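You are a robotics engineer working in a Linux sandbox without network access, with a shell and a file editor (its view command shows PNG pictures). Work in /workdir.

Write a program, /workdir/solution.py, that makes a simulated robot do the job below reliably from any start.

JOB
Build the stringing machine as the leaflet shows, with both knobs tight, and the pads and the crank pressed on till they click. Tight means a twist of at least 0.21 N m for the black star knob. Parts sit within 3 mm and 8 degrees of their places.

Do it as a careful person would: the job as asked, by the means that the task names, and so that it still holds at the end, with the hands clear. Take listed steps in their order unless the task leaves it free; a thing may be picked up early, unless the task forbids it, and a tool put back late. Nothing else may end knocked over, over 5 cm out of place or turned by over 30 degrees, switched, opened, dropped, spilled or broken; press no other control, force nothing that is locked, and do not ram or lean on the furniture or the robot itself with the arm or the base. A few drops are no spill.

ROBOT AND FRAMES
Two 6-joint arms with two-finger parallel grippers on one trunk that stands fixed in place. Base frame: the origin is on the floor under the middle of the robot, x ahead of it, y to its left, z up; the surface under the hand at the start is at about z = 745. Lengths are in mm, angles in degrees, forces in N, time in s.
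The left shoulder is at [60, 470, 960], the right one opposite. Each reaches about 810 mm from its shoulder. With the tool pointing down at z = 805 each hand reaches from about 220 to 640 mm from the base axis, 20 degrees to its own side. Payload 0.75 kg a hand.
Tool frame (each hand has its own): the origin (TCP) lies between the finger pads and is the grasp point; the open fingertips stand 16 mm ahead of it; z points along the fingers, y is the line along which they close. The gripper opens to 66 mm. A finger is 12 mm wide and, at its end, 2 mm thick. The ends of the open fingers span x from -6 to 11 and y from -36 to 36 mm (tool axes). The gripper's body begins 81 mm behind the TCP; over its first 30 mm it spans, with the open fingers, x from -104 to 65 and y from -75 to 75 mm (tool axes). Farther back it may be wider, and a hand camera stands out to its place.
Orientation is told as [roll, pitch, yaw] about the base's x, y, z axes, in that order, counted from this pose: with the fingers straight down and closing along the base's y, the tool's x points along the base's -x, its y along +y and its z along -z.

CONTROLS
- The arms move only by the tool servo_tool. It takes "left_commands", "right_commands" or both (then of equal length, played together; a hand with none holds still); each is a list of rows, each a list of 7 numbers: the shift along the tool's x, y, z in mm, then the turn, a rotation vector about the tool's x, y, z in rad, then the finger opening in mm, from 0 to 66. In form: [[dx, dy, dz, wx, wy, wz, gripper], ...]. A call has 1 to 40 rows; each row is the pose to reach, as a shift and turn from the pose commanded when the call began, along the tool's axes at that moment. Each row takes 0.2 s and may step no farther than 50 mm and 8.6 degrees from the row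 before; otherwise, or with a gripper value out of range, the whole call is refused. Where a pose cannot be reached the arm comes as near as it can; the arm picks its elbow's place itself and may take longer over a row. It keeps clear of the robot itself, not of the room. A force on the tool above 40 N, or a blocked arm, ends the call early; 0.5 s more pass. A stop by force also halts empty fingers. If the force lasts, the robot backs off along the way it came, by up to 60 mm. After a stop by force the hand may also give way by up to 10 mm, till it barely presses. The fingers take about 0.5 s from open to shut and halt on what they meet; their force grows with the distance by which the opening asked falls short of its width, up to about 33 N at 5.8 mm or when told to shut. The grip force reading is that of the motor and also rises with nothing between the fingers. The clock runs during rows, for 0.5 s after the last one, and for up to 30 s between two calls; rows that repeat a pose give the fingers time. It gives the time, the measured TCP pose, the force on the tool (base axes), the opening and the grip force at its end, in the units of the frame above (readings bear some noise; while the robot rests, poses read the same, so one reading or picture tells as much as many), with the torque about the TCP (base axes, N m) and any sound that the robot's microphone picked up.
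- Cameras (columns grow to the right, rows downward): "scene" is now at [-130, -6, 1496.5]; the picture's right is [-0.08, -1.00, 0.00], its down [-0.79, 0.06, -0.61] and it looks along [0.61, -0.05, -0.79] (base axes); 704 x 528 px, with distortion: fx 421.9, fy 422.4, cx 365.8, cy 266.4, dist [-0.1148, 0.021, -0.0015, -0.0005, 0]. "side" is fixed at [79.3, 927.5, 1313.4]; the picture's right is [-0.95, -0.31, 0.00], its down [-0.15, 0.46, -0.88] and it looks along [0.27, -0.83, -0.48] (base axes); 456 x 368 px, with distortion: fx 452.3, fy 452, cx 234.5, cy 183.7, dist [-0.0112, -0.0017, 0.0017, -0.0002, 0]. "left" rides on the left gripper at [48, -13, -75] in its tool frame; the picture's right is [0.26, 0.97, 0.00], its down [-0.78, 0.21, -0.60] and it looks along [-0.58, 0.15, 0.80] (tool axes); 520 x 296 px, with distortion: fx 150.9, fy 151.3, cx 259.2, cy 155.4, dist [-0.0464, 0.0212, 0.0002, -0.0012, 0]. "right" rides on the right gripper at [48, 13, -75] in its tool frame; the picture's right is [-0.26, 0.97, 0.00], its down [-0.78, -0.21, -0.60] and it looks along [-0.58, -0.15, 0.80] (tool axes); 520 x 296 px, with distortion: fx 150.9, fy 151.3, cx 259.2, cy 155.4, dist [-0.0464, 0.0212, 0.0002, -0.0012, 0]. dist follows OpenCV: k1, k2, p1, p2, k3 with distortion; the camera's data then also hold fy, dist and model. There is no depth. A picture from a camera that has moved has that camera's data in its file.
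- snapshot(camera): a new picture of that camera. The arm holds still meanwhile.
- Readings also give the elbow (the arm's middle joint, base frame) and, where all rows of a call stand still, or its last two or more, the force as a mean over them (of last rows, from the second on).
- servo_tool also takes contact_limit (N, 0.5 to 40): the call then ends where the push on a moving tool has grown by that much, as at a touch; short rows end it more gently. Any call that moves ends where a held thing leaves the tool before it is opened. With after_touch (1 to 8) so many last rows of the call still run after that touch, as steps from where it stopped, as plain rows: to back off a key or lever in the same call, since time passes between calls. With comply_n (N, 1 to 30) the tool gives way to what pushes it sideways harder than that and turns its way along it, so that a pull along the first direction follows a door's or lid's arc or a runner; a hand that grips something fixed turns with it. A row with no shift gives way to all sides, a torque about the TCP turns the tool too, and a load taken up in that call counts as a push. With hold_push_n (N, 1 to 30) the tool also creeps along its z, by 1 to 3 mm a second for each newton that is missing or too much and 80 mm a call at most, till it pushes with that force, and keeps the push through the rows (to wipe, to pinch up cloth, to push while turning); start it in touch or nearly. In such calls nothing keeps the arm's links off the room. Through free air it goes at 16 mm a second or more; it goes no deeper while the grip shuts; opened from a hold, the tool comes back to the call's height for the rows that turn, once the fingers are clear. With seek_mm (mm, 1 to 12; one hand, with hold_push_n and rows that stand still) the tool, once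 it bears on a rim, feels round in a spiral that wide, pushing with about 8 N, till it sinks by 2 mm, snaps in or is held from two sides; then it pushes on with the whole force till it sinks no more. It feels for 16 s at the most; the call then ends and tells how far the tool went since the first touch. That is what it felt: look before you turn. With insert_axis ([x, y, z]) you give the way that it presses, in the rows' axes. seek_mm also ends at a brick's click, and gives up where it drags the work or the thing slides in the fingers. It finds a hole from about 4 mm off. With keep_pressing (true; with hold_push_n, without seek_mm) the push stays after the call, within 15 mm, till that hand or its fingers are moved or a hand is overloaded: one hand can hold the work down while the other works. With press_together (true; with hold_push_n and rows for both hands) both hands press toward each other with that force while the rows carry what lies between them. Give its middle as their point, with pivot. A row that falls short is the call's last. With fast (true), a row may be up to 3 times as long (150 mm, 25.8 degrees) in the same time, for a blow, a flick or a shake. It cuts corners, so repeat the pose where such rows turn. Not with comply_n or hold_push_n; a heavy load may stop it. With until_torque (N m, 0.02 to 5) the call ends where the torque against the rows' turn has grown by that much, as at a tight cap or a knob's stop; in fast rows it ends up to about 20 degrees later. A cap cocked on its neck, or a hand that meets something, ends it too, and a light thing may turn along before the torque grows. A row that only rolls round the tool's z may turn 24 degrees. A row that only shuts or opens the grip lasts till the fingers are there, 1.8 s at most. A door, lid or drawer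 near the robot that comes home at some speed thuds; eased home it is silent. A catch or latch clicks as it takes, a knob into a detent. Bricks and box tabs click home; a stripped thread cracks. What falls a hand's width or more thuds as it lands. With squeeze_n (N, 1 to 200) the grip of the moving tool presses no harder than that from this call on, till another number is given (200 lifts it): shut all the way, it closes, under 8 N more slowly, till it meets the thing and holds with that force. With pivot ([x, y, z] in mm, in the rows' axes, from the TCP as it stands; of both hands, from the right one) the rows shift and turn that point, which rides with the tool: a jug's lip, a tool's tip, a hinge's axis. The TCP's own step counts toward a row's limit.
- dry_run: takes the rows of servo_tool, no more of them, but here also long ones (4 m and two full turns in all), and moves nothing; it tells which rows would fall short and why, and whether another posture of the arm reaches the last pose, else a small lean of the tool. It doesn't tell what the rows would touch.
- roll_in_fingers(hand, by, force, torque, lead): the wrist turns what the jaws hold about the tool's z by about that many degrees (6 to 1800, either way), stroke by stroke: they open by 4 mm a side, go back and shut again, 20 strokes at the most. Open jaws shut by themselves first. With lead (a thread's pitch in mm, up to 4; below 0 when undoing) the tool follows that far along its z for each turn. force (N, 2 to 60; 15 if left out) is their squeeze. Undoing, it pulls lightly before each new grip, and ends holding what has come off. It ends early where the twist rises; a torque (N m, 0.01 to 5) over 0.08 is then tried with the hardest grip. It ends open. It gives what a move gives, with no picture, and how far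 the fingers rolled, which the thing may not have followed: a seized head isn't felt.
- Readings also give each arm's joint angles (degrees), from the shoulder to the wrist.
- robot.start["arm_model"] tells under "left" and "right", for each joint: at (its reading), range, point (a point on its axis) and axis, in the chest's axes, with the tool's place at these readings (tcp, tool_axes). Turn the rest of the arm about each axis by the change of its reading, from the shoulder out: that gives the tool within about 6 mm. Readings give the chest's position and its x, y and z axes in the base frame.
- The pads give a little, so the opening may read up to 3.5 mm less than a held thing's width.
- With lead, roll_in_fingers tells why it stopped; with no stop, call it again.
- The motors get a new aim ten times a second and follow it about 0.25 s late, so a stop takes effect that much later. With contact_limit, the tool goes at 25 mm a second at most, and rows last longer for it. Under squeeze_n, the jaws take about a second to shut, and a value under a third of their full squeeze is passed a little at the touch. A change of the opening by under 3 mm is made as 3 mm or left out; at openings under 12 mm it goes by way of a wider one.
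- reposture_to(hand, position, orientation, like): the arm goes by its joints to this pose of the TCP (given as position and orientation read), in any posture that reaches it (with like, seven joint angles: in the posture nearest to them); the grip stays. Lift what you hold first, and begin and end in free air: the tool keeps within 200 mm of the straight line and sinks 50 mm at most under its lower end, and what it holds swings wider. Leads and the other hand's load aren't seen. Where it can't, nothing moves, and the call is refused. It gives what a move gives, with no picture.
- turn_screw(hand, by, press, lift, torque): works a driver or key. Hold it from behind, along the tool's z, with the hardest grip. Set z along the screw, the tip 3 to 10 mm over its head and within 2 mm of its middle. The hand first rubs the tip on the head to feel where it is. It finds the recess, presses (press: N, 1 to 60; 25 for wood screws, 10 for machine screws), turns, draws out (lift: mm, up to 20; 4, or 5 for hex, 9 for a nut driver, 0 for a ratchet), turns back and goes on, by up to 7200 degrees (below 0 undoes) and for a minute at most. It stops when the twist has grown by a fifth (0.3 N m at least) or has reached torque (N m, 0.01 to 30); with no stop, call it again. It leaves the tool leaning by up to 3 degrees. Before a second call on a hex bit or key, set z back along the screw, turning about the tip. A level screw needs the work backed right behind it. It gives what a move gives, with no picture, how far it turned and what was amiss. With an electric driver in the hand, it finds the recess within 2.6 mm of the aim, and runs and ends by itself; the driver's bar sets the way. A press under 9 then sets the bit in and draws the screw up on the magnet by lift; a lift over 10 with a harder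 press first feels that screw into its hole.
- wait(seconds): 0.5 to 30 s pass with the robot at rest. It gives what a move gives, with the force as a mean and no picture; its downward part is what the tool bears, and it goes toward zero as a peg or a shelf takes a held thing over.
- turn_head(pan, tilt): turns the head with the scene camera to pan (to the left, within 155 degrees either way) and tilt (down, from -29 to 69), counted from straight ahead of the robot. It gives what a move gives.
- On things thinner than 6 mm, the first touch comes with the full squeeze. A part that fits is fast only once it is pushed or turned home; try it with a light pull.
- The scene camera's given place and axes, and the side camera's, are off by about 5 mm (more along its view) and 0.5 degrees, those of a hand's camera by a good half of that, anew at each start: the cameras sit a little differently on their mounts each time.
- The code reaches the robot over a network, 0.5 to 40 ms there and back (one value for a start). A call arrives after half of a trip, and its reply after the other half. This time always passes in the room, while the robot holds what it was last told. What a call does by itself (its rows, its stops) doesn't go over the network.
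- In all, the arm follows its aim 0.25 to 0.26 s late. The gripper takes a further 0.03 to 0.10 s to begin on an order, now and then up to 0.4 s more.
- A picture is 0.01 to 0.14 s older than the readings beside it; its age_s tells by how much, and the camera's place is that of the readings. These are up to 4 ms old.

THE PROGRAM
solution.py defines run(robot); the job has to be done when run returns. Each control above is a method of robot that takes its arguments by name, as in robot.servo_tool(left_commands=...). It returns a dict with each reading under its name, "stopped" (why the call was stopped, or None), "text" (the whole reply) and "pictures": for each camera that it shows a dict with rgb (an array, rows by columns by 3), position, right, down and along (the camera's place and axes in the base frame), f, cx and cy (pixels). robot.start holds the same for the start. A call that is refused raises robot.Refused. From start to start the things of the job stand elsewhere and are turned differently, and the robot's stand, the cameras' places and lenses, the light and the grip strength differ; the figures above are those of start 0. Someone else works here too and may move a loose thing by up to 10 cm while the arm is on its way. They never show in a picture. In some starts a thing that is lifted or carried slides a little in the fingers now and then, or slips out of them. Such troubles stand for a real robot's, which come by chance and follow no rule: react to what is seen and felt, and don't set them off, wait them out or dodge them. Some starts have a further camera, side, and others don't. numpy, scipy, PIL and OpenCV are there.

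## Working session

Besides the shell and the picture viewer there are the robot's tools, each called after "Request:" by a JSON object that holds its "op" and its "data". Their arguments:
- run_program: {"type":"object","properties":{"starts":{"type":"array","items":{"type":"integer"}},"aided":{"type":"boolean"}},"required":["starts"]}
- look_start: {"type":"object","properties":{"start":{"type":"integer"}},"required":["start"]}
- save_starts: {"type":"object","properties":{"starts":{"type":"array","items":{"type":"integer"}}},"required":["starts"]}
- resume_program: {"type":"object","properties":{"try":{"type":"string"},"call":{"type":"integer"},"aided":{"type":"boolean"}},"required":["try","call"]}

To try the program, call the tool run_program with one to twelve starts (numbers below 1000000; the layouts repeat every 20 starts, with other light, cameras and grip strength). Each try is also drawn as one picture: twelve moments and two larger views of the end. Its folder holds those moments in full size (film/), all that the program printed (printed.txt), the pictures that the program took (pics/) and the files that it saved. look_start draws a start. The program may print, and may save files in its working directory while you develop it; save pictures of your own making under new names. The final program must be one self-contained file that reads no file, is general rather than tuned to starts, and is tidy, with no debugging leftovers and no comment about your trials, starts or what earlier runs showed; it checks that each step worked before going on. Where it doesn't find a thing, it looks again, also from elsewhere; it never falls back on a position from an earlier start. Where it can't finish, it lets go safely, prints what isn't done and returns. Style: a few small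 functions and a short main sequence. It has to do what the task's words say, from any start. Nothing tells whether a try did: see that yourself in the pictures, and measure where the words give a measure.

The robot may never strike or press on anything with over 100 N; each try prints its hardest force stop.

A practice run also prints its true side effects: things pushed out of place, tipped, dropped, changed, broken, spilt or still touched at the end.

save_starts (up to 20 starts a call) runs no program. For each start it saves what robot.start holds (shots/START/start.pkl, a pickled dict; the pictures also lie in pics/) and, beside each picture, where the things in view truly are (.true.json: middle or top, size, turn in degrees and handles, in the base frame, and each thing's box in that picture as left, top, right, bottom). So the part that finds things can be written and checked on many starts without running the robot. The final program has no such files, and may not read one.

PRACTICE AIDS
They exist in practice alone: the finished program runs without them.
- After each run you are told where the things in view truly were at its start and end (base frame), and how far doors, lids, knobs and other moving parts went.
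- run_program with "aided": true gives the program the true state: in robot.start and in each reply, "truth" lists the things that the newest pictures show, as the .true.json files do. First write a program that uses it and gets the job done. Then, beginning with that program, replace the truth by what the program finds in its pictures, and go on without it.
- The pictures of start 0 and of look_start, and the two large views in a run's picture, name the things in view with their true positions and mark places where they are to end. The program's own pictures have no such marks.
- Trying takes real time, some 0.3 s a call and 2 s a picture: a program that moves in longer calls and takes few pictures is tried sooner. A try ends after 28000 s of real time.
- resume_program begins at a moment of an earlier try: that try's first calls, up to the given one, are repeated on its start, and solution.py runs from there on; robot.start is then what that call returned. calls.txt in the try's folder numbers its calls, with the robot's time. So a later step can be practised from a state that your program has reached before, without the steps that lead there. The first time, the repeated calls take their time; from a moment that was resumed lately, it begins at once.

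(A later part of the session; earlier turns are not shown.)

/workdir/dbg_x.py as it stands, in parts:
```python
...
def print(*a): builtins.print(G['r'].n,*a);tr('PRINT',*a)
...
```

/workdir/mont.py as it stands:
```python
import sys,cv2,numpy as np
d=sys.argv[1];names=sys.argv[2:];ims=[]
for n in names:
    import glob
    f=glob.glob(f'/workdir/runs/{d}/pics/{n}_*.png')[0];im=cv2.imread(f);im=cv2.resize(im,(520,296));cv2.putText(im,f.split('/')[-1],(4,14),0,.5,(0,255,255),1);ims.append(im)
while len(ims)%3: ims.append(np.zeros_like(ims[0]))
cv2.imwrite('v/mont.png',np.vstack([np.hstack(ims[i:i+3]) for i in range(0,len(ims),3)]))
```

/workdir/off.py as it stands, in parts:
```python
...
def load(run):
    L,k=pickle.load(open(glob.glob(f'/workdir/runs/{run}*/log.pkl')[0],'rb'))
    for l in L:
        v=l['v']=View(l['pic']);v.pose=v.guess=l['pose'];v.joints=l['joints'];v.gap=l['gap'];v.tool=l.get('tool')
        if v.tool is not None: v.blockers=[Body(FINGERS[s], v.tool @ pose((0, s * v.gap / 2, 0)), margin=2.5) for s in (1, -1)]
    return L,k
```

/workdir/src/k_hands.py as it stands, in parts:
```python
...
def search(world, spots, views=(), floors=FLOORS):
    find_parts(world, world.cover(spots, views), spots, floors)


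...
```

View /workdir/runs/062_start209/film.png

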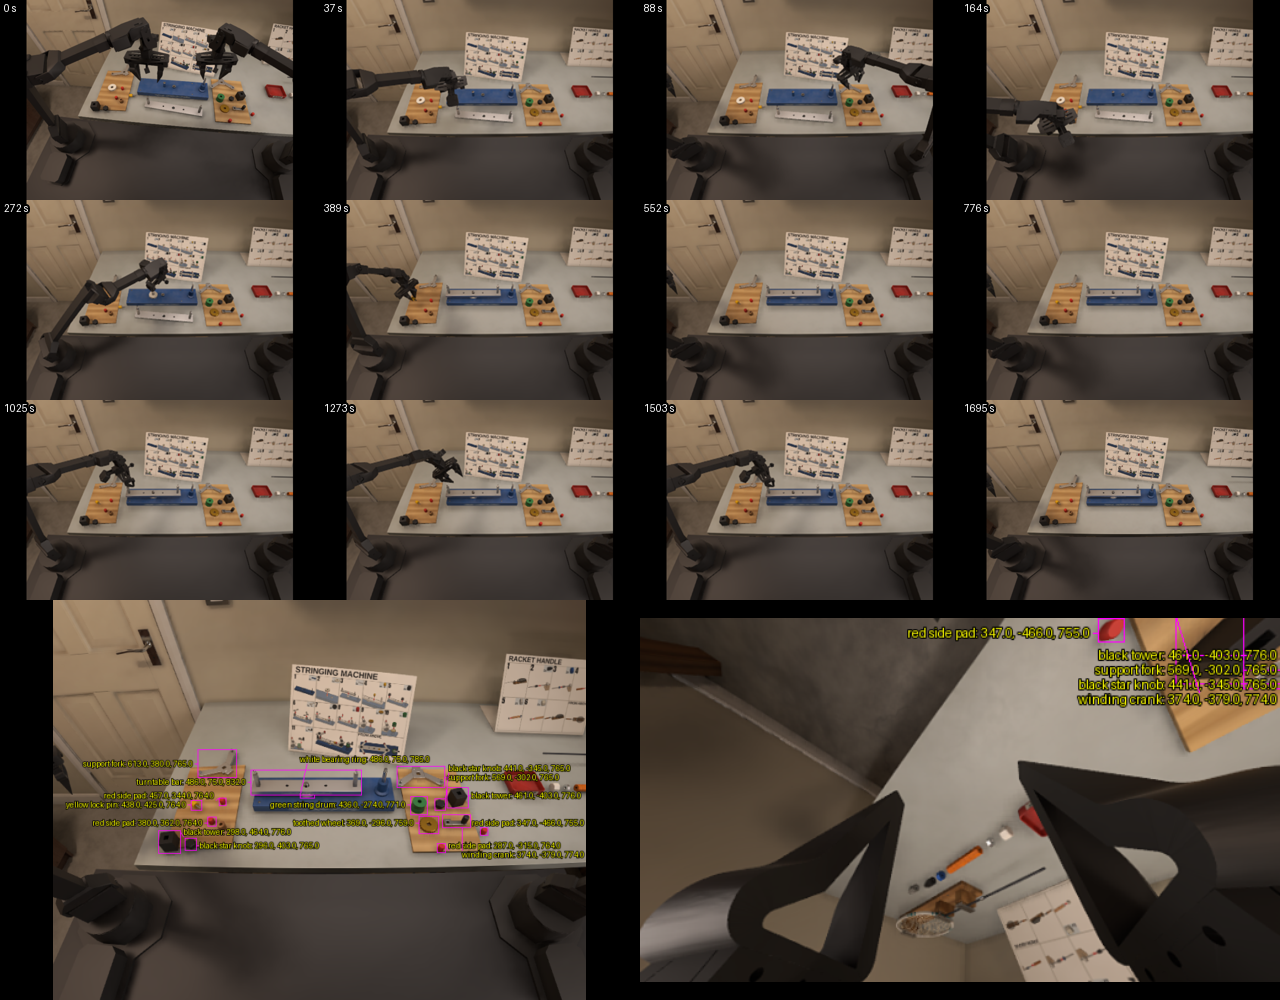

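View /workdir/runs/062_start210/film.png

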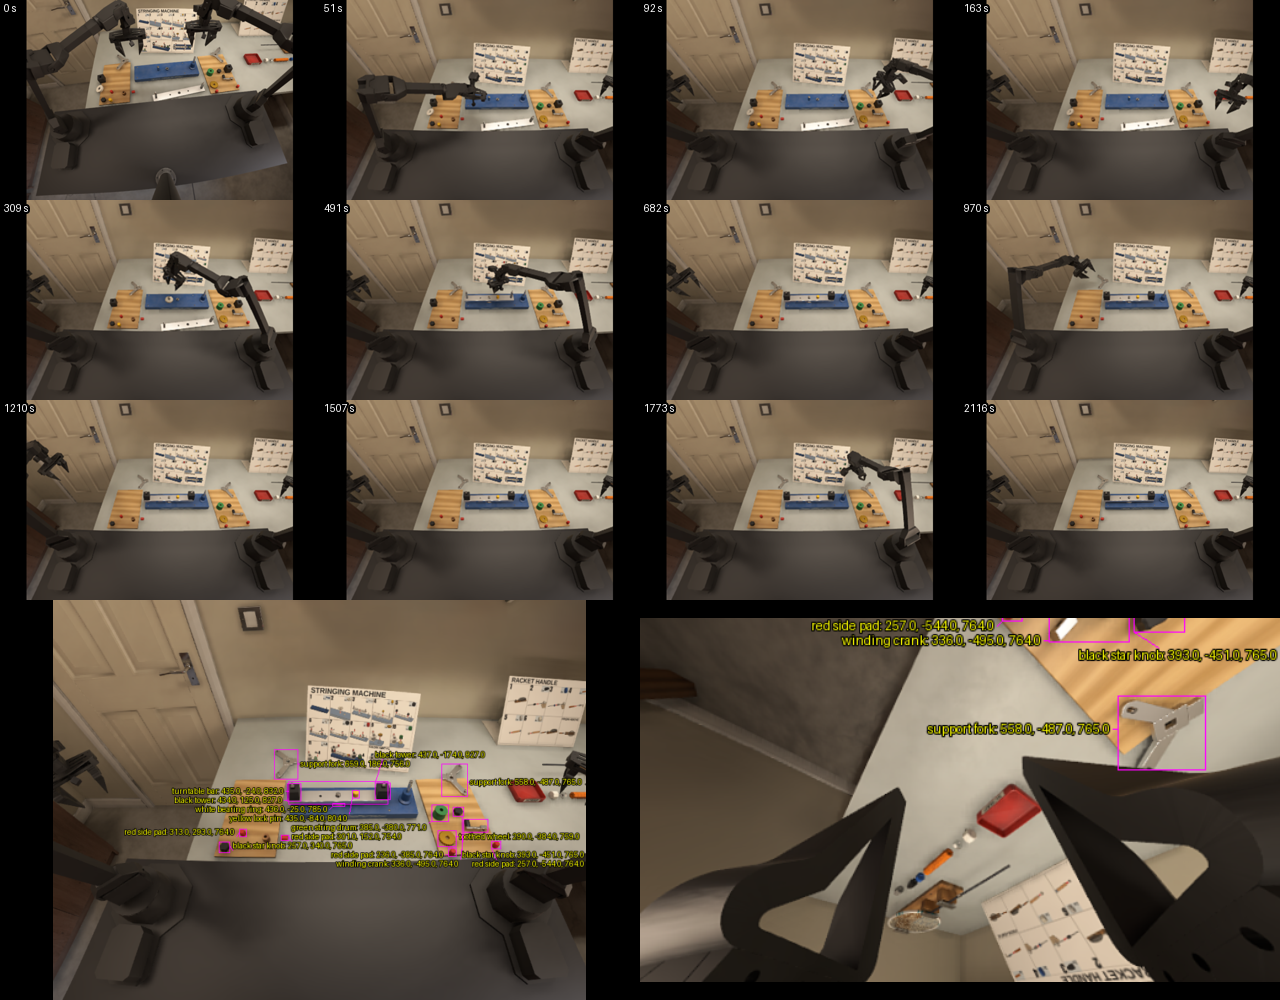

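```bash
cd /workdir && python mont.py 062_start209 140 142 145 147 149 157 166 173 175 178 181 202 205 207 209 211 214 216 218 220 && cp v/mont.png v/m1.png && python mont.py 062_start214 $(ls runs/062_start214/pics/*.png | sed 's/.*\///;s/_.*//' | sort -n | awk '$1>1000 && $1<1500' | awk 'NR%5==0' | head -21) && cp v/mont.png v/m2.png
```

```text
(no output)
```

View /workdir/v/m1.png

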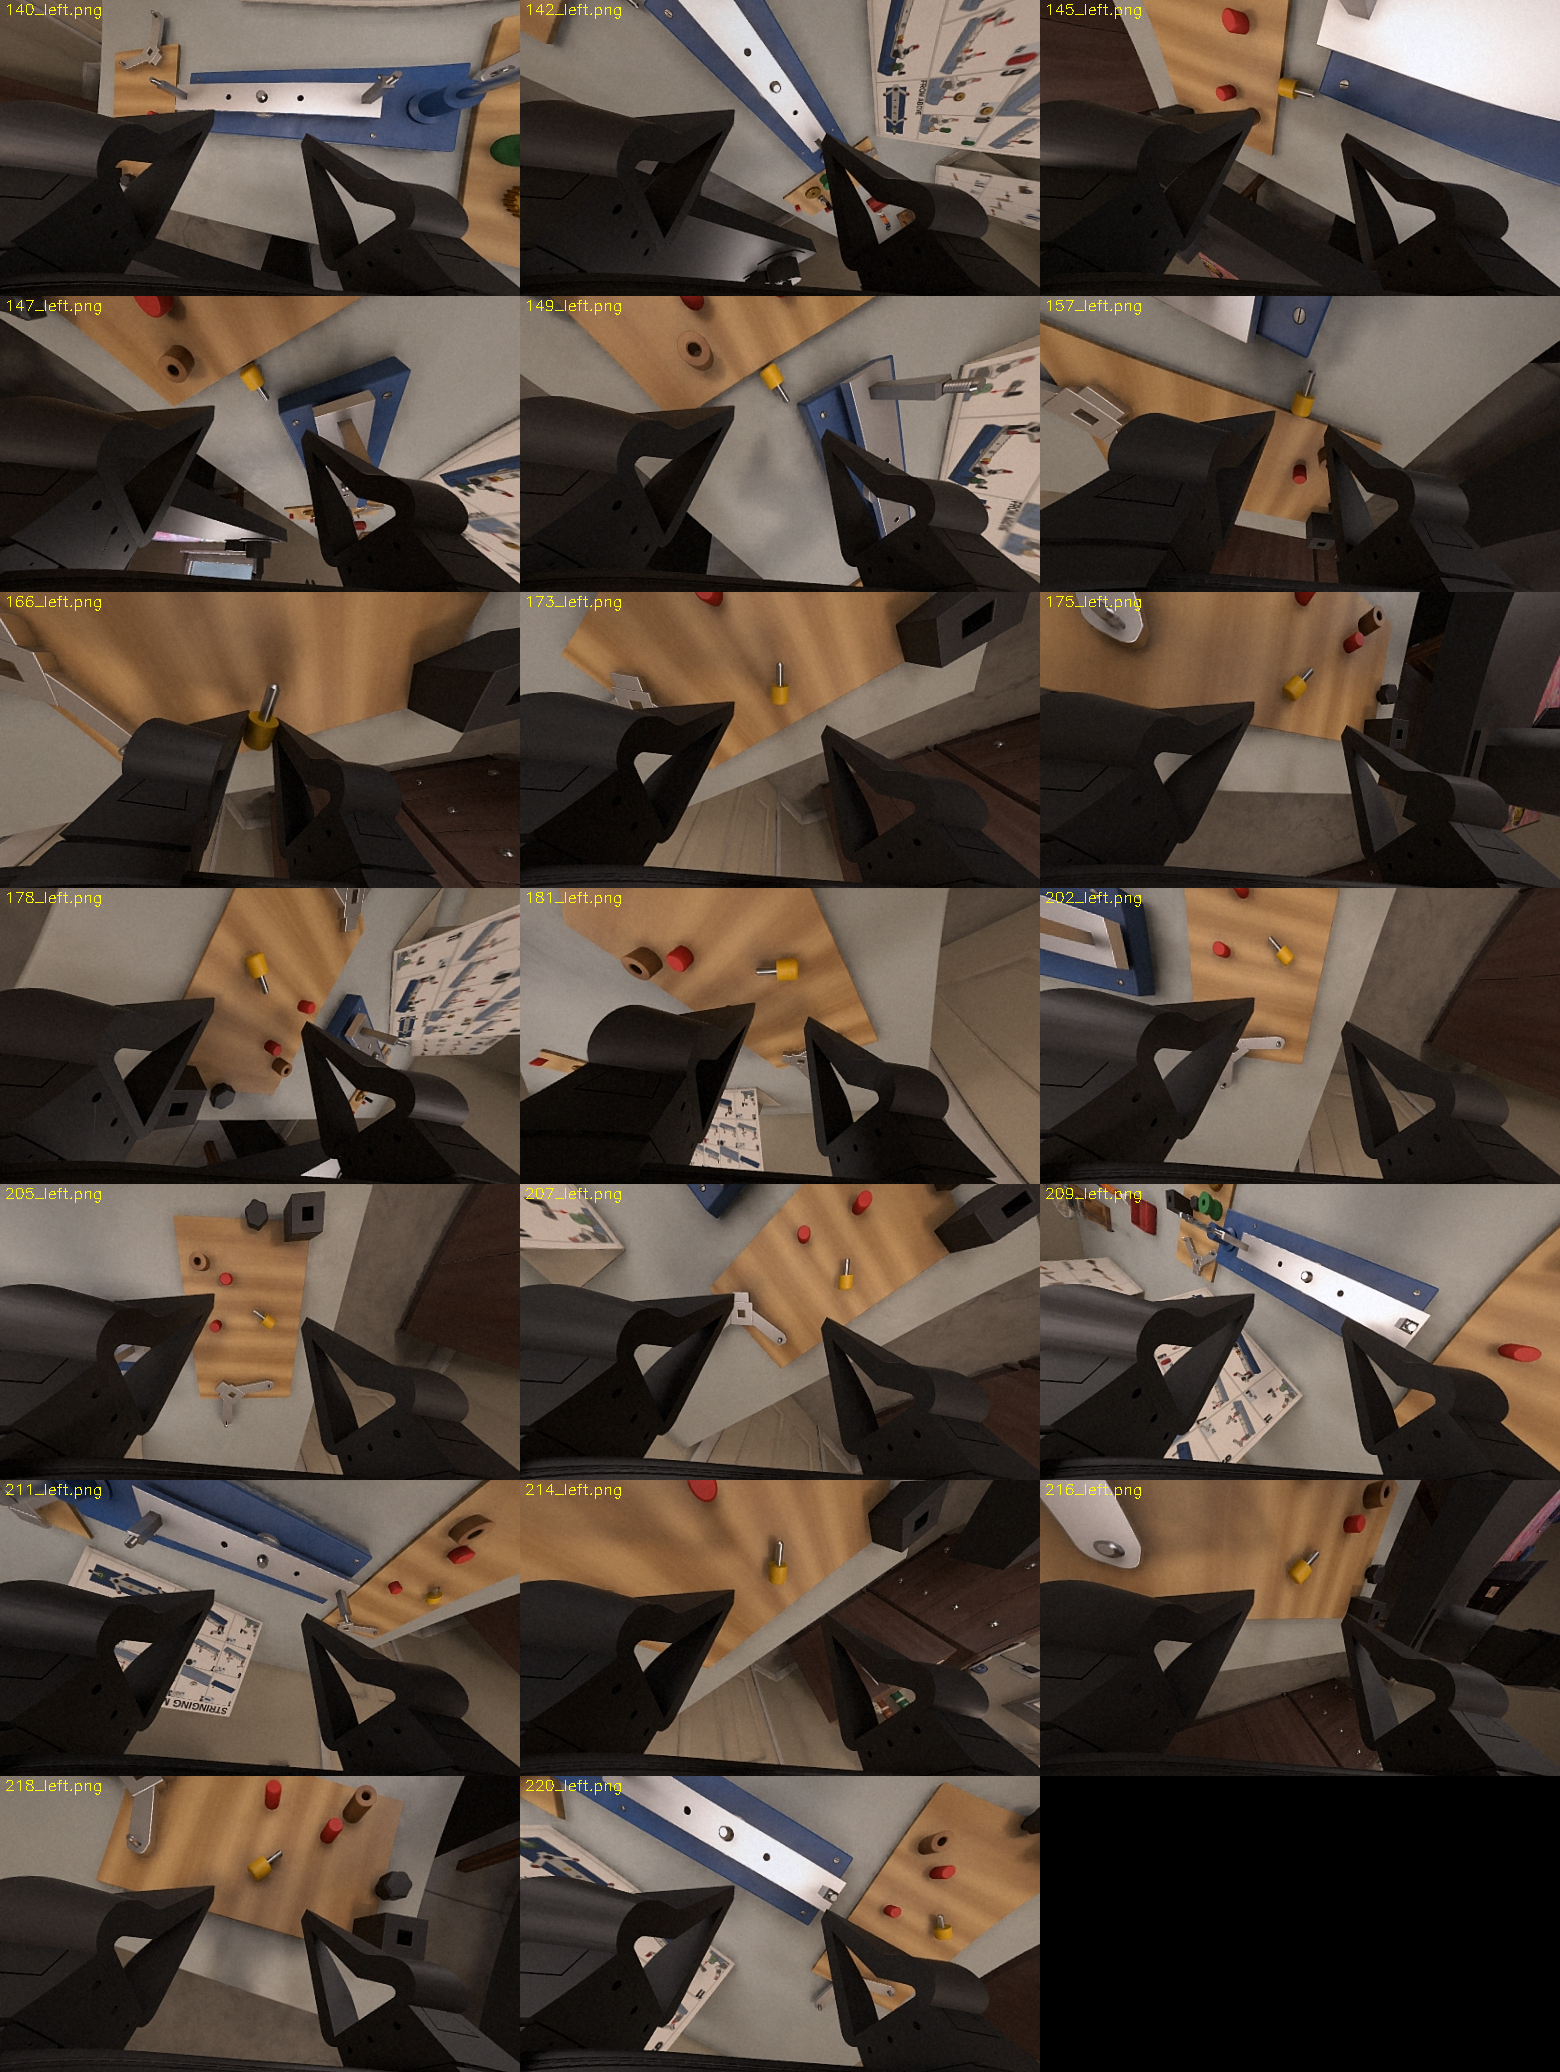

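View /workdir/v/m2.png

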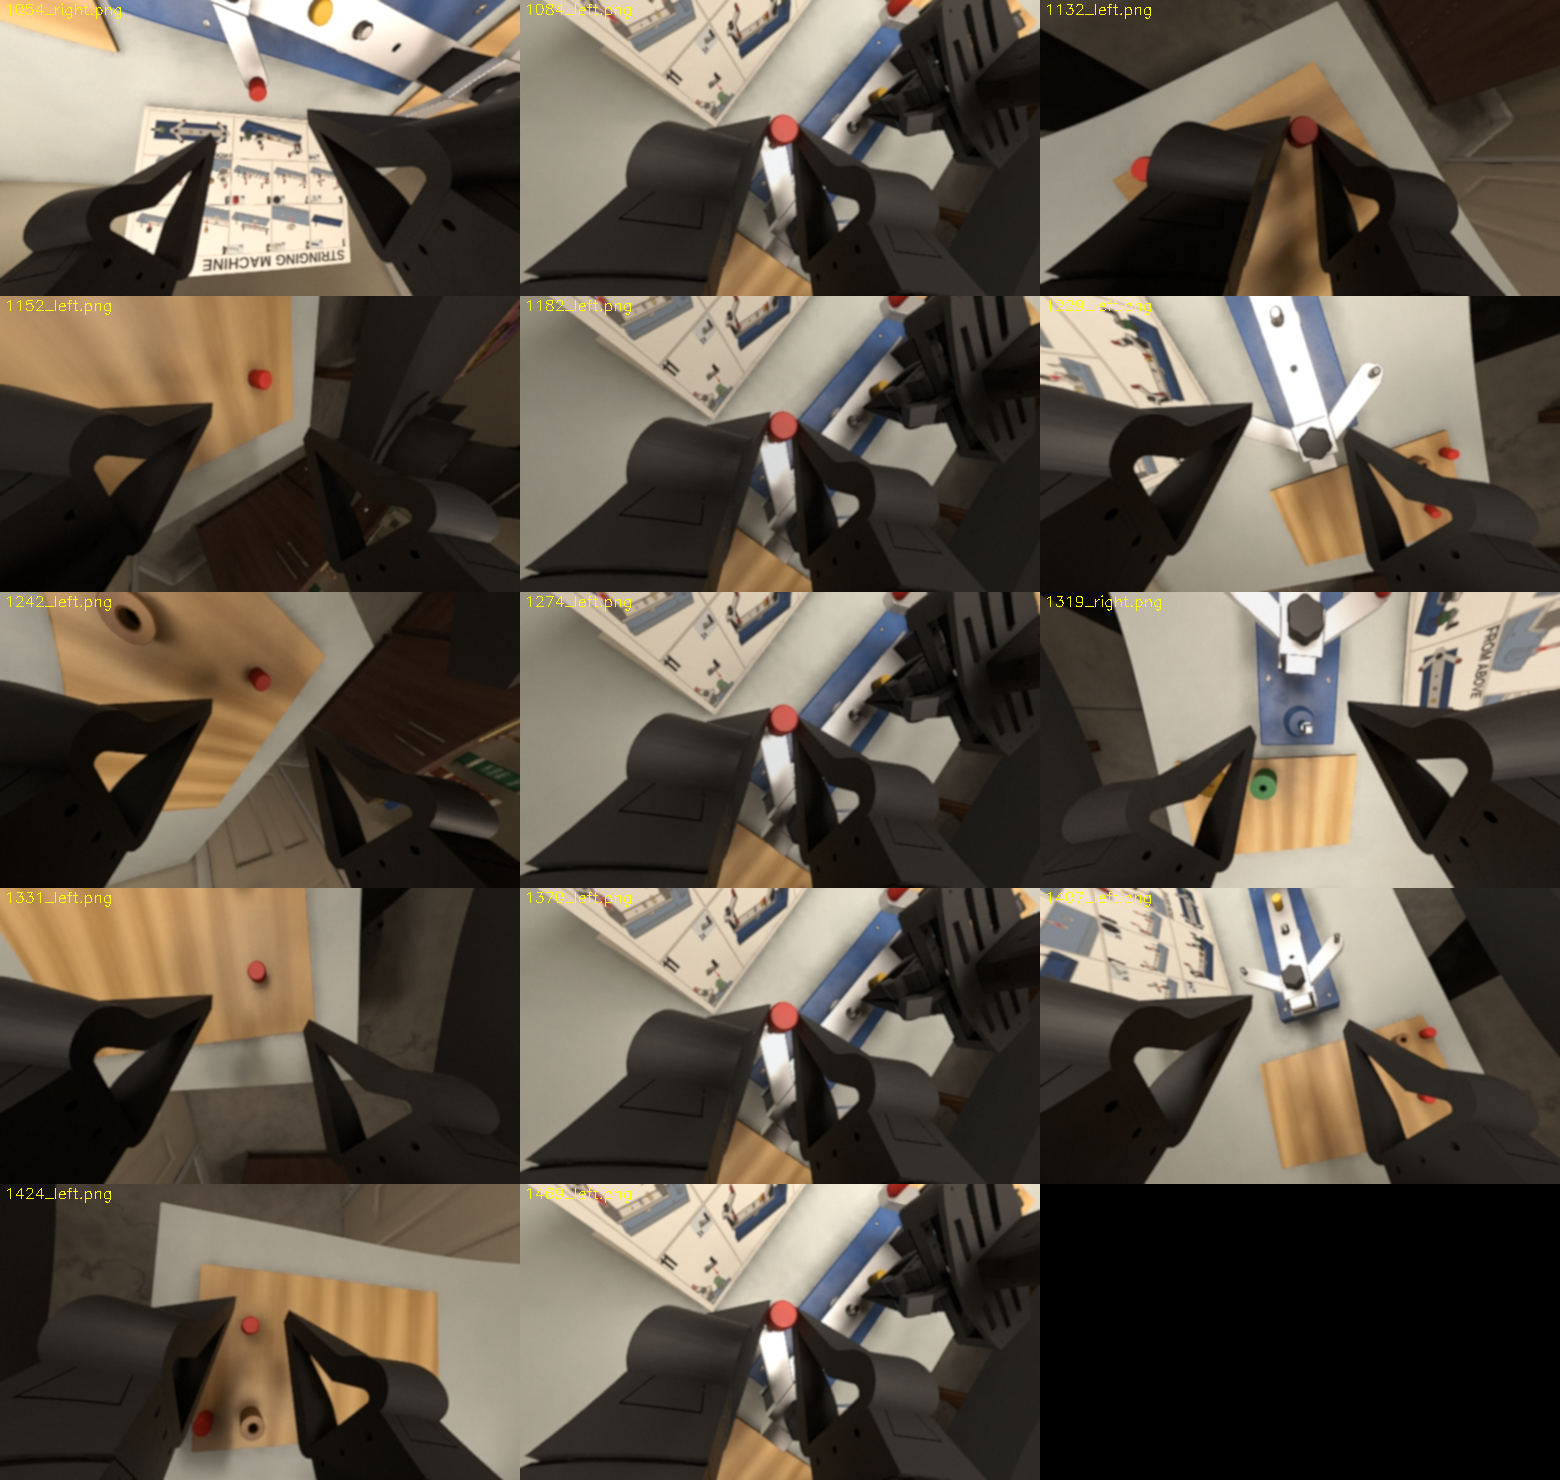

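```bash
cd /workdir && cat src/f_base.py | sed -n 60,131p; cat src/b_view.py | sed -n 1,202p
```

```text
        top = view.on_level(np.argwhere(largest(mask))[:, ::-1], TABLE + BOARD)
        if len(top) > 1000:
            yaw = wrapped(cv2.minAreaRect(top[:, :2].astype(np.float32))[2] * DEG, 90 * DEG)
            corner = np.percentile(top @ spin(Z * yaw) * [1, -side, 1], 99.5, axis=0)
            middle = spin(Z * yaw) @ ((corner - shape.corners.max(0)) * [1, -side, 0])
            boards.append(Body(shape, flat(*middle[:2], TABLE, yaw), sureness([10, 10, 0.01], [0.001, 0.001, 3])))
    if boards:
        fit([view], boards, [base], (6, 4, 2.5, 1.5))
    return boards


def hand_axes(arm, spot, out=0.0, aside=0.0, roll=0.0):
    """Tool axes over a spot, the fingers leaning out from the shoulder and aside, rolled about them (degrees)."""
    away = spot - shoulder(arm.side)
    return (spin(Z * np.arctan2(away[1], away[0])) @ spin(np.array([aside, -out, 0]) * DEG)
            @ spin(Z * roll * DEG) @ POINTING_DOWN)


def looking(arm, spot, axes, distance):
    """The tool pose with these axes from which the hand camera sees the spot clear of the fingers."""
    sight = unit(np.array([-0.22, 0.06 * arm.side, 1]))
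    return pose(spot - axes @ (sight * distance + camera_mount(arm.side)[:3, 3]), axes)


def leeway(joints):
    """How many degrees the joints have left before the ends of their useful ranges."""
    spare = np.minimum(joints / DEG - [-75, -85, 26, -125, 12, -168], [105, 66, 168, 125, 121, 168] - joints / DEG).min(-1)
    return np.minimum(spare, (wrist_place(joints)[0] - 100) / 4)


def in_reach(arm, tool):
    joints = arm.joints_to(tool)
    return joints if leeway(joints) > 2 else None


def parked(side):
    axes = spin(Z * side * 40 * DEG) @ POINTING_DOWN
    return joints_for(side, pose((275, 650 * side, 1010), axes))


def calibration_views(arm, base, turn):
    """Hand pictures of the base and the nearer board from many sides."""
    near = np.array([-100, 0, DECK]) if arm.side > 0 else np.array([190, 0, DECK])
    views = []
    for along, across, out, aside, roll, distance in (
            (-190, 70, 15, 10, 90, 270), (-190, -60, -10, -15, 0, 260), (-170, -120, -5, 10, -110, 260),
            (-150, 60, 25, 15, -60, 270), (0, 0, 20, 20, -130, 260), (100, 0, 35, -15, -60, 250),
            (100, 0, 35, 10, 30, 240), (0, 0, 15, -20, 130, 250), (0, 0, 15, 0, 60, 290), (-60, -130, 5, 0, 0, 260)):
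        spot = carry(base.pose, near + [arm.side * along, across, 0])
        tools = [looking(arm, spot, hand_axes(arm, spot, lean, aside, roll + turn), distance) for lean in range(out, 60, 5)]
        for joints in [j for j in (in_reach(arm, tool) for tool in tools) if j is not None][:1]:
            arm.follow([joints])
            views.append(arm.look())
    return views


def calibrate(arm, views, base, boards):
    """Fits the arm's errors, first to the blue and wooden patches and then to all edges. Tells how well the base fits."""
    arm.errors, pictures = np.zeros(18), [view.smooth for view in views]
    for board in boards:
        board.pose = board.guess
    for view in views:
        arm.place_view(view)
        patches = np.dstack([wood_of(view, base), np.zeros(view.rgb.shape[:2]), blue_of(view)])
        view.smooth = cv2.GaussianBlur(patches.astype(np.float32) * 120, (0, 0), 1.0)
    slab = Body(Shape([SLAB], spacing=8), base.pose)
    fit(views, [slab] + [Body(board.shape, board.pose) for board in boards], (), (28, 20, 14), True, arm)
    fit(views, [slab, *boards], (), (20, 14, 14, 9, 6, 4), True, arm)
    for view, picture in zip(views, pictures):
        view.smooth = picture
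    fit(views, [base, *boards], (), (5, 3.5, 2.5, 2, 1.5), arm=arm)
    return np.divide(*agreement(views, [base], boards))


# ---------------------------------------------------------------- pictures and edge fitting


class Body:
    """A shape at a pose. sure (6 x 6) weighs a step away from the pose in guess; None fixes the pose.

    With a parent, guess is told in the parent's frame.
    """

    def __init__(self, shape, at, sure=None, margin=-0.25):
        self.shape, self.pose, self.guess, self.sure, self.margin = shape, at, at, sure, margin
        self.parent = None


def sureness(shift, turn):
    """The weights for spreads in mm and in degrees, each one value or three."""
    return np.diag(1 / np.r_[np.ones(3) * shift, np.ones(3) * turn * DEG] ** 2)


class View:
    """A picture with its lens and the camera's pose."""

    def __init__(self, picture):
        self.rgb = picture["rgb"]
        self.smooth = cv2.GaussianBlur(self.rgb.astype(np.float32), (0, 0), 0.7)
        self.focal = np.array([picture["f"], picture.get("fy", picture["f"])])
        self.centre = np.array([picture["cx"], picture["cy"]])
        self.dist = np.array(picture.get("dist", np.zeros(5)), float)
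        axes = np.array([picture["right"], picture["down"], picture["along"]], float).T
        self.told = pose(picture["position"], Rotation.from_matrix(axes).as_matrix())
        self.pose = self.guess = self.told
        self.sure, self.parent, self.paints, self.blockers = None, None, None, []

    def pixels(self, points):
        local = carry(inverse(self.pose), points)
        depth = np.maximum(local[:, 2], 1e-3)
        x, y = local[:, 0] / depth, local[:, 1] / depth
        k1, k2, p1, p2, k3 = self.dist
        r2 = x * x + y * y
        gain = 1 + r2 * (k1 + r2 * (k2 + r2 * k3))
        bent = np.c_[x * gain + 2 * p1 * x * y + p2 * (r2 + 2 * x * x),
                     y * gain + 2 * p2 * x * y + p1 * (r2 + 2 * y * y)]
        return np.clip(bent * self.focal + self.centre, -1e4, 1e4)

    def rays(self, pixels):
        lens = np.array([[self.focal[0], 0, self.centre[0]], [0, self.focal[1], self.centre[1]], [0, 0, 1]])
        straight = cv2.undistortPointsIter(np.asarray(pixels, float).reshape(-1, 1, 2), lens, self.dist,
                                           None, None, (3, 30, 1e-8)).reshape(-1, 2)
        return np.c_[straight, np.ones(len(straight))] @ self.pose[:3, :3].T

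    def on_level(self, pixels, z):
        rays = self.rays(pixels)
        return self.pose[:3, 3] + rays * ((z - self.pose[2, 3]) / rays[:, 2])[:, None]

    def inside(self, pixels, border=3):
        size = np.array(self.rgb.shape[1::-1])
        return ((pixels > border) & (pixels < size - 1 - border)).all(1)

    def colours(self, pixels):
        where = pixels.reshape(len(pixels), -1, 2).astype(np.float32)
        found = cv2.remap(self.smooth, where, None, cv2.INTER_LINEAR, borderMode=cv2.BORDER_REPLICATE)
        return found.reshape(*pixels.shape[:-1], 3)

    def unhidden(self, points, bodies):
        seen = np.ones(len(points), bool)
        for body in bodies:
            back = inverse(body.pose)
            seen &= ~body.shape.hides(carry(back, self.pose[:3, 3]), carry(back, points), body.margin)
        return seen

    def free_of(self, bodies):
        """A mask of the pixels that neither the fingers nor the bodies cover."""
        height, width = self.rgb.shape[:2]
        pixels = np.stack(np.meshgrid(np.arange(1.5, width, 4), np.arange(1.5, height, 4)), -1)
        free = self.unhidden(self.pose[:3, 3] + self.rays(pixels) * 2000, [*bodies, *self.blockers])
        return cv2.resize(cv2.erode(free.reshape(pixels.shape[:2]).astype(np.float32), None), (width, height))

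    def shows(self, points):
        """Which points it shows from near by and from well above."""
        rays = points - self.pose[:3, 3]
        return (self.inside(self.pixels(points), 12) & self.unhidden(points, self.blockers)
                & (np.linalg.norm(rays, axis=1) < 400) & (unit(rays)[:, 2] < -0.55))


class Edges:
    """The edge samples of some bodies that a view shows, and the picture's edges near them."""

    def __init__(self, view, bodies, blockers=(), outline=False):
        self.view, self.bodies = view, bodies
        picks = [body.shape.facing(carry(inverse(body.pose), view.pose[:3, 3]), outline) for body in bodies]
        self.owner = np.concatenate([np.full(len(p), i) for i, p in enumerate(picks)])
        self.index = np.concatenate(picks)
        self.local = np.vstack([b.shape.points[p] for b, p in zip(bodies, picks)])
        steps = np.vstack([b.shape.tangents[p] * b.shape.lengths[p, None] @ b.pose[:3, :3].T
                           for b, p in zip(bodies, picks)])
        points = self.points()
        self.at = view.pixels(points)
        along = (view.pixels(points + 0.1 * steps) - self.at) * 10
        self.normal = unit(along[:, ::-1] * [1, -1])
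        self.weight = np.minimum(np.linalg.norm(along, axis=1) / 3, 1)
        self.keep(view.inside(self.at))
        self.keep(view.unhidden(self.points(), [*bodies, *blockers, *view.blockers]))

    def keep(self, rows):
        for name in ("owner", "index", "local", "at", "normal", "weight"):
            setattr(self, name, getattr(self, name)[rows])

    def points(self):
        poses = np.array([body.pose for body in self.bodies])[self.owner]
        return np.einsum("nij,nj->ni", poses[:, :3, :3], self.local) + poses[:, :3, 3]

    def search(self, reach):
        """Notes each step in colour along the samples' normals, within reach pixels."""
        offsets = np.arange(-np.ceil(reach) - 1.5, np.ceil(reach) + 1.6, 0.5)
        line = self.at[:, None] + self.normal[:, None] * offsets[:, None]
        beside = (self.normal[:, ::-1] * [1, -1])[:, None]
        colours = sum(self.view.colours(line + beside * k) for k in (-1, 0, 1)) / 3
        slope = np.linalg.norm(colours[:, 2:] - colours[:, :-2], axis=2)
        slope /= np.sqrt(colours[:, 1:-1].mean(2) / 150 + 0.25)
        low, mid, high = slope[:, :-2], slope[:, 1:-1], slope[:, 2:]
        self.found = offsets[2:-2] + 0.25 * (low - high) / np.minimum(low - 2 * mid + high, -1e-6)
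        self.strength = np.where((mid > low) & (mid >= high), np.clip((mid - 3) / 12, 0, 1), 0)
        self.strength *= np.sqrt(mid / (slope.max(1, keepdims=True) + 1e-6))
        self.found = np.where(self.strength > 0, self.found, 0)

    def misfit(self, points, tolerance):
        """Each sample's distance from its likeliest edge in pixels, and the trust in that edge."""
        moved = ((self.view.pixels(points) - self.at) * self.normal).sum(1)
        apart = self.found - moved[:, None]
        trust = self.strength / (1 + (apart / tolerance) ** 2) ** 2
        rows, best = np.arange(len(points)), trust.argmax(1)
        return apart[rows, best], trust[rows, best]

    def slopes(self, points):
        """How each sample's pixel moves along its normal for a shift of its point."""
        axes = self.view.pose[:3, :3]
        local = (points - self.view.pose[:3, 3]) @ axes
        scaled = self.normal * self.view.focal / local[:, 2:]
        return np.c_[scaled, -(scaled * local[:, :2]).sum(1) / local[:, 2]] @ axes.T


def equations(found, free, tolerance, arm):
    """The normal equations of the edges for a step of each free thing and, last, of the arm's errors."""
    slots = {id(thing): slice(6 * k, 6 * k + 6) for k, thing in enumerate(free)}
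    size = 6 * len(free) + (len(arm.errors) if arm else 0)
    weights, pull = np.zeros((size, size)), np.zeros(size)
    for edges in found:
        points, view = edges.points(), edges.view
        apart, trust = edges.misfit(points, tolerance)
        slopes, effect = edges.slopes(points), np.zeros((len(points), size))
        for thing, share in [(view, -1)] + [(b, edges.owner[:, None] == k) for k, b in enumerate(edges.bodies)]:
            if id(thing) in slots:
                effect[:, slots[id(thing)]] = share * np.c_[slopes, np.cross(points - thing.pose[:3, 3], slopes)]
        if arm:
            effect[:, 6 * len(free):] = effect[:, slots[id(view)]] @ arm.camera_steps(view.joints)[1]
        weighed = effect.T * (trust * edges.weight / (0.4 + 0.4 * tolerance ** 2))
        weights, pull = weights + weighed @ effect, pull + weighed @ apart
    for thing in free:
        effect, guess = np.zeros((6, size)), thing.parent.pose @ thing.guess if thing.parent else thing.guess
        effect[:, slots[id(thing)]] = np.eye(6)
        if id(thing.parent) in slots:
            effect[:, slots[id(thing.parent)]] = -levered(guess[:3, 3] - thing.parent.pose[:3, 3])
        weighed = effect.T @ thing.sure
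        weights, pull = weights + weighed @ effect, pull - weighed @ gap_between(thing.pose, guess)
    if arm:
        weights[6 * len(free):, 6 * len(free):] += np.diag(ERROR_SPREADS ** -2)
        pull[6 * len(free):] -= arm.errors * ERROR_SPREADS ** -2
    return weights, pull


def fit(views, bodies, blockers=(), reaches=(4, 2.5, 1.5), outline=False, arm=None, still=False):
    """Moves the free bodies, the free views unless still, and the arm's errors till model and pictures agree.

    Gives the covariance of all that was free.
    """
    free = [thing for thing in (*bodies, *(() if still else views)) if thing.sure is not None]
    for reach in reaches:
        found = [edges for edges in (Edges(view, bodies, blockers, outline) for view in views) if len(edges.at)]
        for edges in found:
            edges.search(reach)
        for tolerance in (0.7 * reach, 0.5 * reach, 0.35 * reach):
            weights, pull = equations(found, free, tolerance, arm)
            step = np.linalg.solve(weights, pull)
            for k, thing in enumerate(free):
                thing.pose = nudged(thing.pose, step[6 * k:6 * k + 6])
            if arm:
                arm.correct(step[6 * len(free):], views)
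    return np.linalg.inv(weights)


def agreement(views, bodies, blockers=()):
    """The length of model edge that the pictures bear out, and the length in view, in steps of 3 pixels."""
    borne, shown = 0.0, 1e-6
    for view in views:
        edges = Edges(view, bodies, blockers)
        if len(edges.at):
            edges.search(1.5)
            borne += edges.misfit(edges.points(), 1.2)[1] @ edges.weight
            shown += edges.weight.sum()
    return borne, shown
```

```bash
cd /workdir && cat > t48.py <<'E'
from rv import *
import re,collections
rows=[]
for d in sorted(glob.glob('runs/0[45]*/')):
    run=d.split('/')[1]
    if int(run[:3])<48 or run[:3]=='057' or not os.path.exists(d+'views.pkl'): continue
    k=pickle.load(open(d+'views.pkl','rb'));V=k['views'];kind=None;cur=[]
    for l in open(d+'trace.txt'):
        m=re.search(r'===== (\w+)',l)
        if m: kind=m.group(1);cur=[]
        if ' take ' in l: cur=[]
        m=re.search(r'^(\d+)/\d+   peck (.*) lean (\d+) .* lv \S+ (\S+)$',l)
        if m: cur.append(int(m.group(1)))
        if (' lower ' in l or 'PRINT' in l) and cur:
            e=[e for e in V if e['n']<cur[0]][-1];t=e['tool']
            le=np.degrees(np.arctan2(t[2,0],-t[2,2]))
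            rows.append((kind,int(round(le/10)*10),len(cur),run,e['hand'],t[:2,3].round(),e['pose'][2,2].round(2)));cur=[]
by=collections.defaultdict(list)
for r in rows:
    if r[0] in('pad','knob'): by[r[0],r[1]].append(r)
for k in sorted(by):
    v=by[k];print(k,v[0][-1],len(v),'mean %.2f'%np.mean([r[2] for r in v]),sorted(collections.Counter(r[2] for r in v).items()),[(r[3],r[4],r[5]) for r in v if r[2]>4])
E
python t48.py
```

```text
('knob', -50) -0.07 3 mean 6.33 [(1, 1), (6, 1), (12, 1)] [('049_start80', 'left', array([432., 231.])), ('055_start120', 'left', array([432., 211.]))]
('knob', -30) -0.4 6 mean 9.00 [(2, 1), (6, 2), (12, 2), (16, 1)] [('048_start64', 'left', array([592.,  68.])), ('051_start84', 'left', array([594.,  75.])), ('053_start104', 'left', array([590.,  70.])), ('055_start124', 'left', array([584.,  86.])), ('056_start144', 'left', array([602.,  70.]))]
('knob', -20) -0.55 11 mean 1.91 [(1, 4), (2, 4), (3, 3)] []
('knob', -10) -0.68 32 mean 1.91 [(1, 22), (2, 5), (3, 2), (5, 1), (6, 1), (12, 1)] [('051_start85', 'left', array([442.,  72.])), ('052_start93', 'left', array([432., 122.])), ('055_start120', 'right', array([435., -91.]))]
('knob', 0) -0.81 55 mean 1.24 [(1, 47), (2, 5), (3, 2), (5, 1)] [('052_start91', 'left', array([533., 232.]))]
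('knob', 10) -0.89 19 mean 1.00 [(1, 19)] []
('knob', 20) -0.95 3 mean 1.00 [(1, 3)] []
('pad', -60) 0.04 6 mean 6.67 [(1, 2), (3, 2), (16, 2)] [('051_start77', 'right', array([556., -96.])), ('052_start101', 'right', array([412., -83.]))]
('pad', -50) -0.07 55 mean 2.93 [(1, 26), (2, 12), (3, 10), (4, 1), (6, 1), (7, 1), (16, 4)] [('048_start67', 'right', array([409., -38.])), ('051_start87', 'right', array([552., -48.])), ('051_start87', 'right', array([557., -44.])), ('051_start88', 'right', array([361., -37.])), ('052_start95', 'right', array([421.,   5.])), ('052_start96', 'right', array([ 505., -152.]))]
('pad', -40) -0.23 4 mean 2.75 [(1, 1), (2, 2), (6, 1)] [('048_start63', 'right', array([538.,  12.]))]
('pad', -30) -0.41 3 mean 1.33 [(1, 2), (2, 1)] []
('pad', -20) -0.55 45 mean 1.33 [(1, 32), (2, 11), (3, 2)] []
('pad', -10) -0.69 31 mean 1.26 [(1, 24), (2, 6), (3, 1)] []
('pad', 0) -0.8 22 mean 1.27 [(1, 17), (2, 4), (3, 1)] []
('pad', 10) -0.89 38 mean 1.71 [(1, 24), (2, 10), (3, 1), (4, 2), (10, 1)] [('049_start78', 'right', array([414., -95.]))]
('pad', 20) -0.95 34 mean 1.47 [(1, 23), (2, 7), (3, 3), (4, 1)] []
('pad', 30) -0.98 14 mean 1.21 [(1, 12), (2, 1), (3, 1)] []
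('pad', 40) -0.99 3 mean 1.33 [(1, 2), (2, 1)] []
('pad', 50) -0.96 5 mean 1.20 [(1, 4), (2, 1)] []
('pad', 60) -0.9 1 mean 1.00 [(1, 1)] []
('pad', 70) -0.84 1 mean 3.00 [(3, 1)] []
```

```bash
cd /workdir && ls && cmp solution.py sol_062.py && echo same && wc -l src/*.py
```

```text
a.txt
b.txt
ba.py
ba2.py
dbg.py
dbg_r.py
dbg_x.py
dev.py
ds.py
e1.py
e2.py
e3.py
ed.py
fake.py
found.pkl
fr.py
geo.py
ih.py
ih2.py
ih3.py
init.pkl
layouts.pkl
layouts_old.pkl
lib.py
mk.sh
mont.py
o1.txt
o2.txt
off.py
pics
pk.py
pm.py
runs
rv.py
s1.pkl
s2.pkl
s3.pkl
shots
shp0.py
sol_054.py
sol_058.py
sol_062.py
sol_keep.py
solution.py
src
src_bak1
src_bak10
src_bak2
src_bak3
src_bak4
src_bak5
src_bak6
src_bak7
src_bak8
src_bak9
st.py
st2.py
st3.py
start0
t1.py
t10.py
t11.py
t2.py
t20.py
t21.py
t22.py
t23.py
t24.py
t25.py
t26.py
t27.py
t28.py
t29.py
t3.py
t30.py
t31.py
t32.py
t33.py
t34.py
t35.py
t36.py
t37.py
t38.py
t39.py
t4.py
t40.py
t41.py
t42.py
t43.py
t44.py
t45.py
t46.py
t47.py
t48.py
t5.py
t6.py
t7.py
t8.py
t9.py
tp.py
trace.txt
v
vw.py
x1.py
x2.py
x3.py
x4.py
x4lib.py
x4run.py
x5.py
x5lib.py
x5run.py
x6lib.py
x6run.py
x7run.py
x8run.py
x9.py
xa.py
xb.py
xc.py
xd.py
xe.py
xf.py
xg.py
xh.py
xlib.py
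same
   186 src/a_geom.py
   202 src/b_view.py
    59 src/c_kin.py
    62 src/d_shapes.py
   238 src/e_arm.py
   131 src/f_base.py
   216 src/g_world.py
    78 src/h_kinds.py
   207 src/h_search.py
   240 src/i_plan.py
    61 src/j_steps.py
   221 src/k_hands.py
   333 src/l_build.py
  2234 total
```

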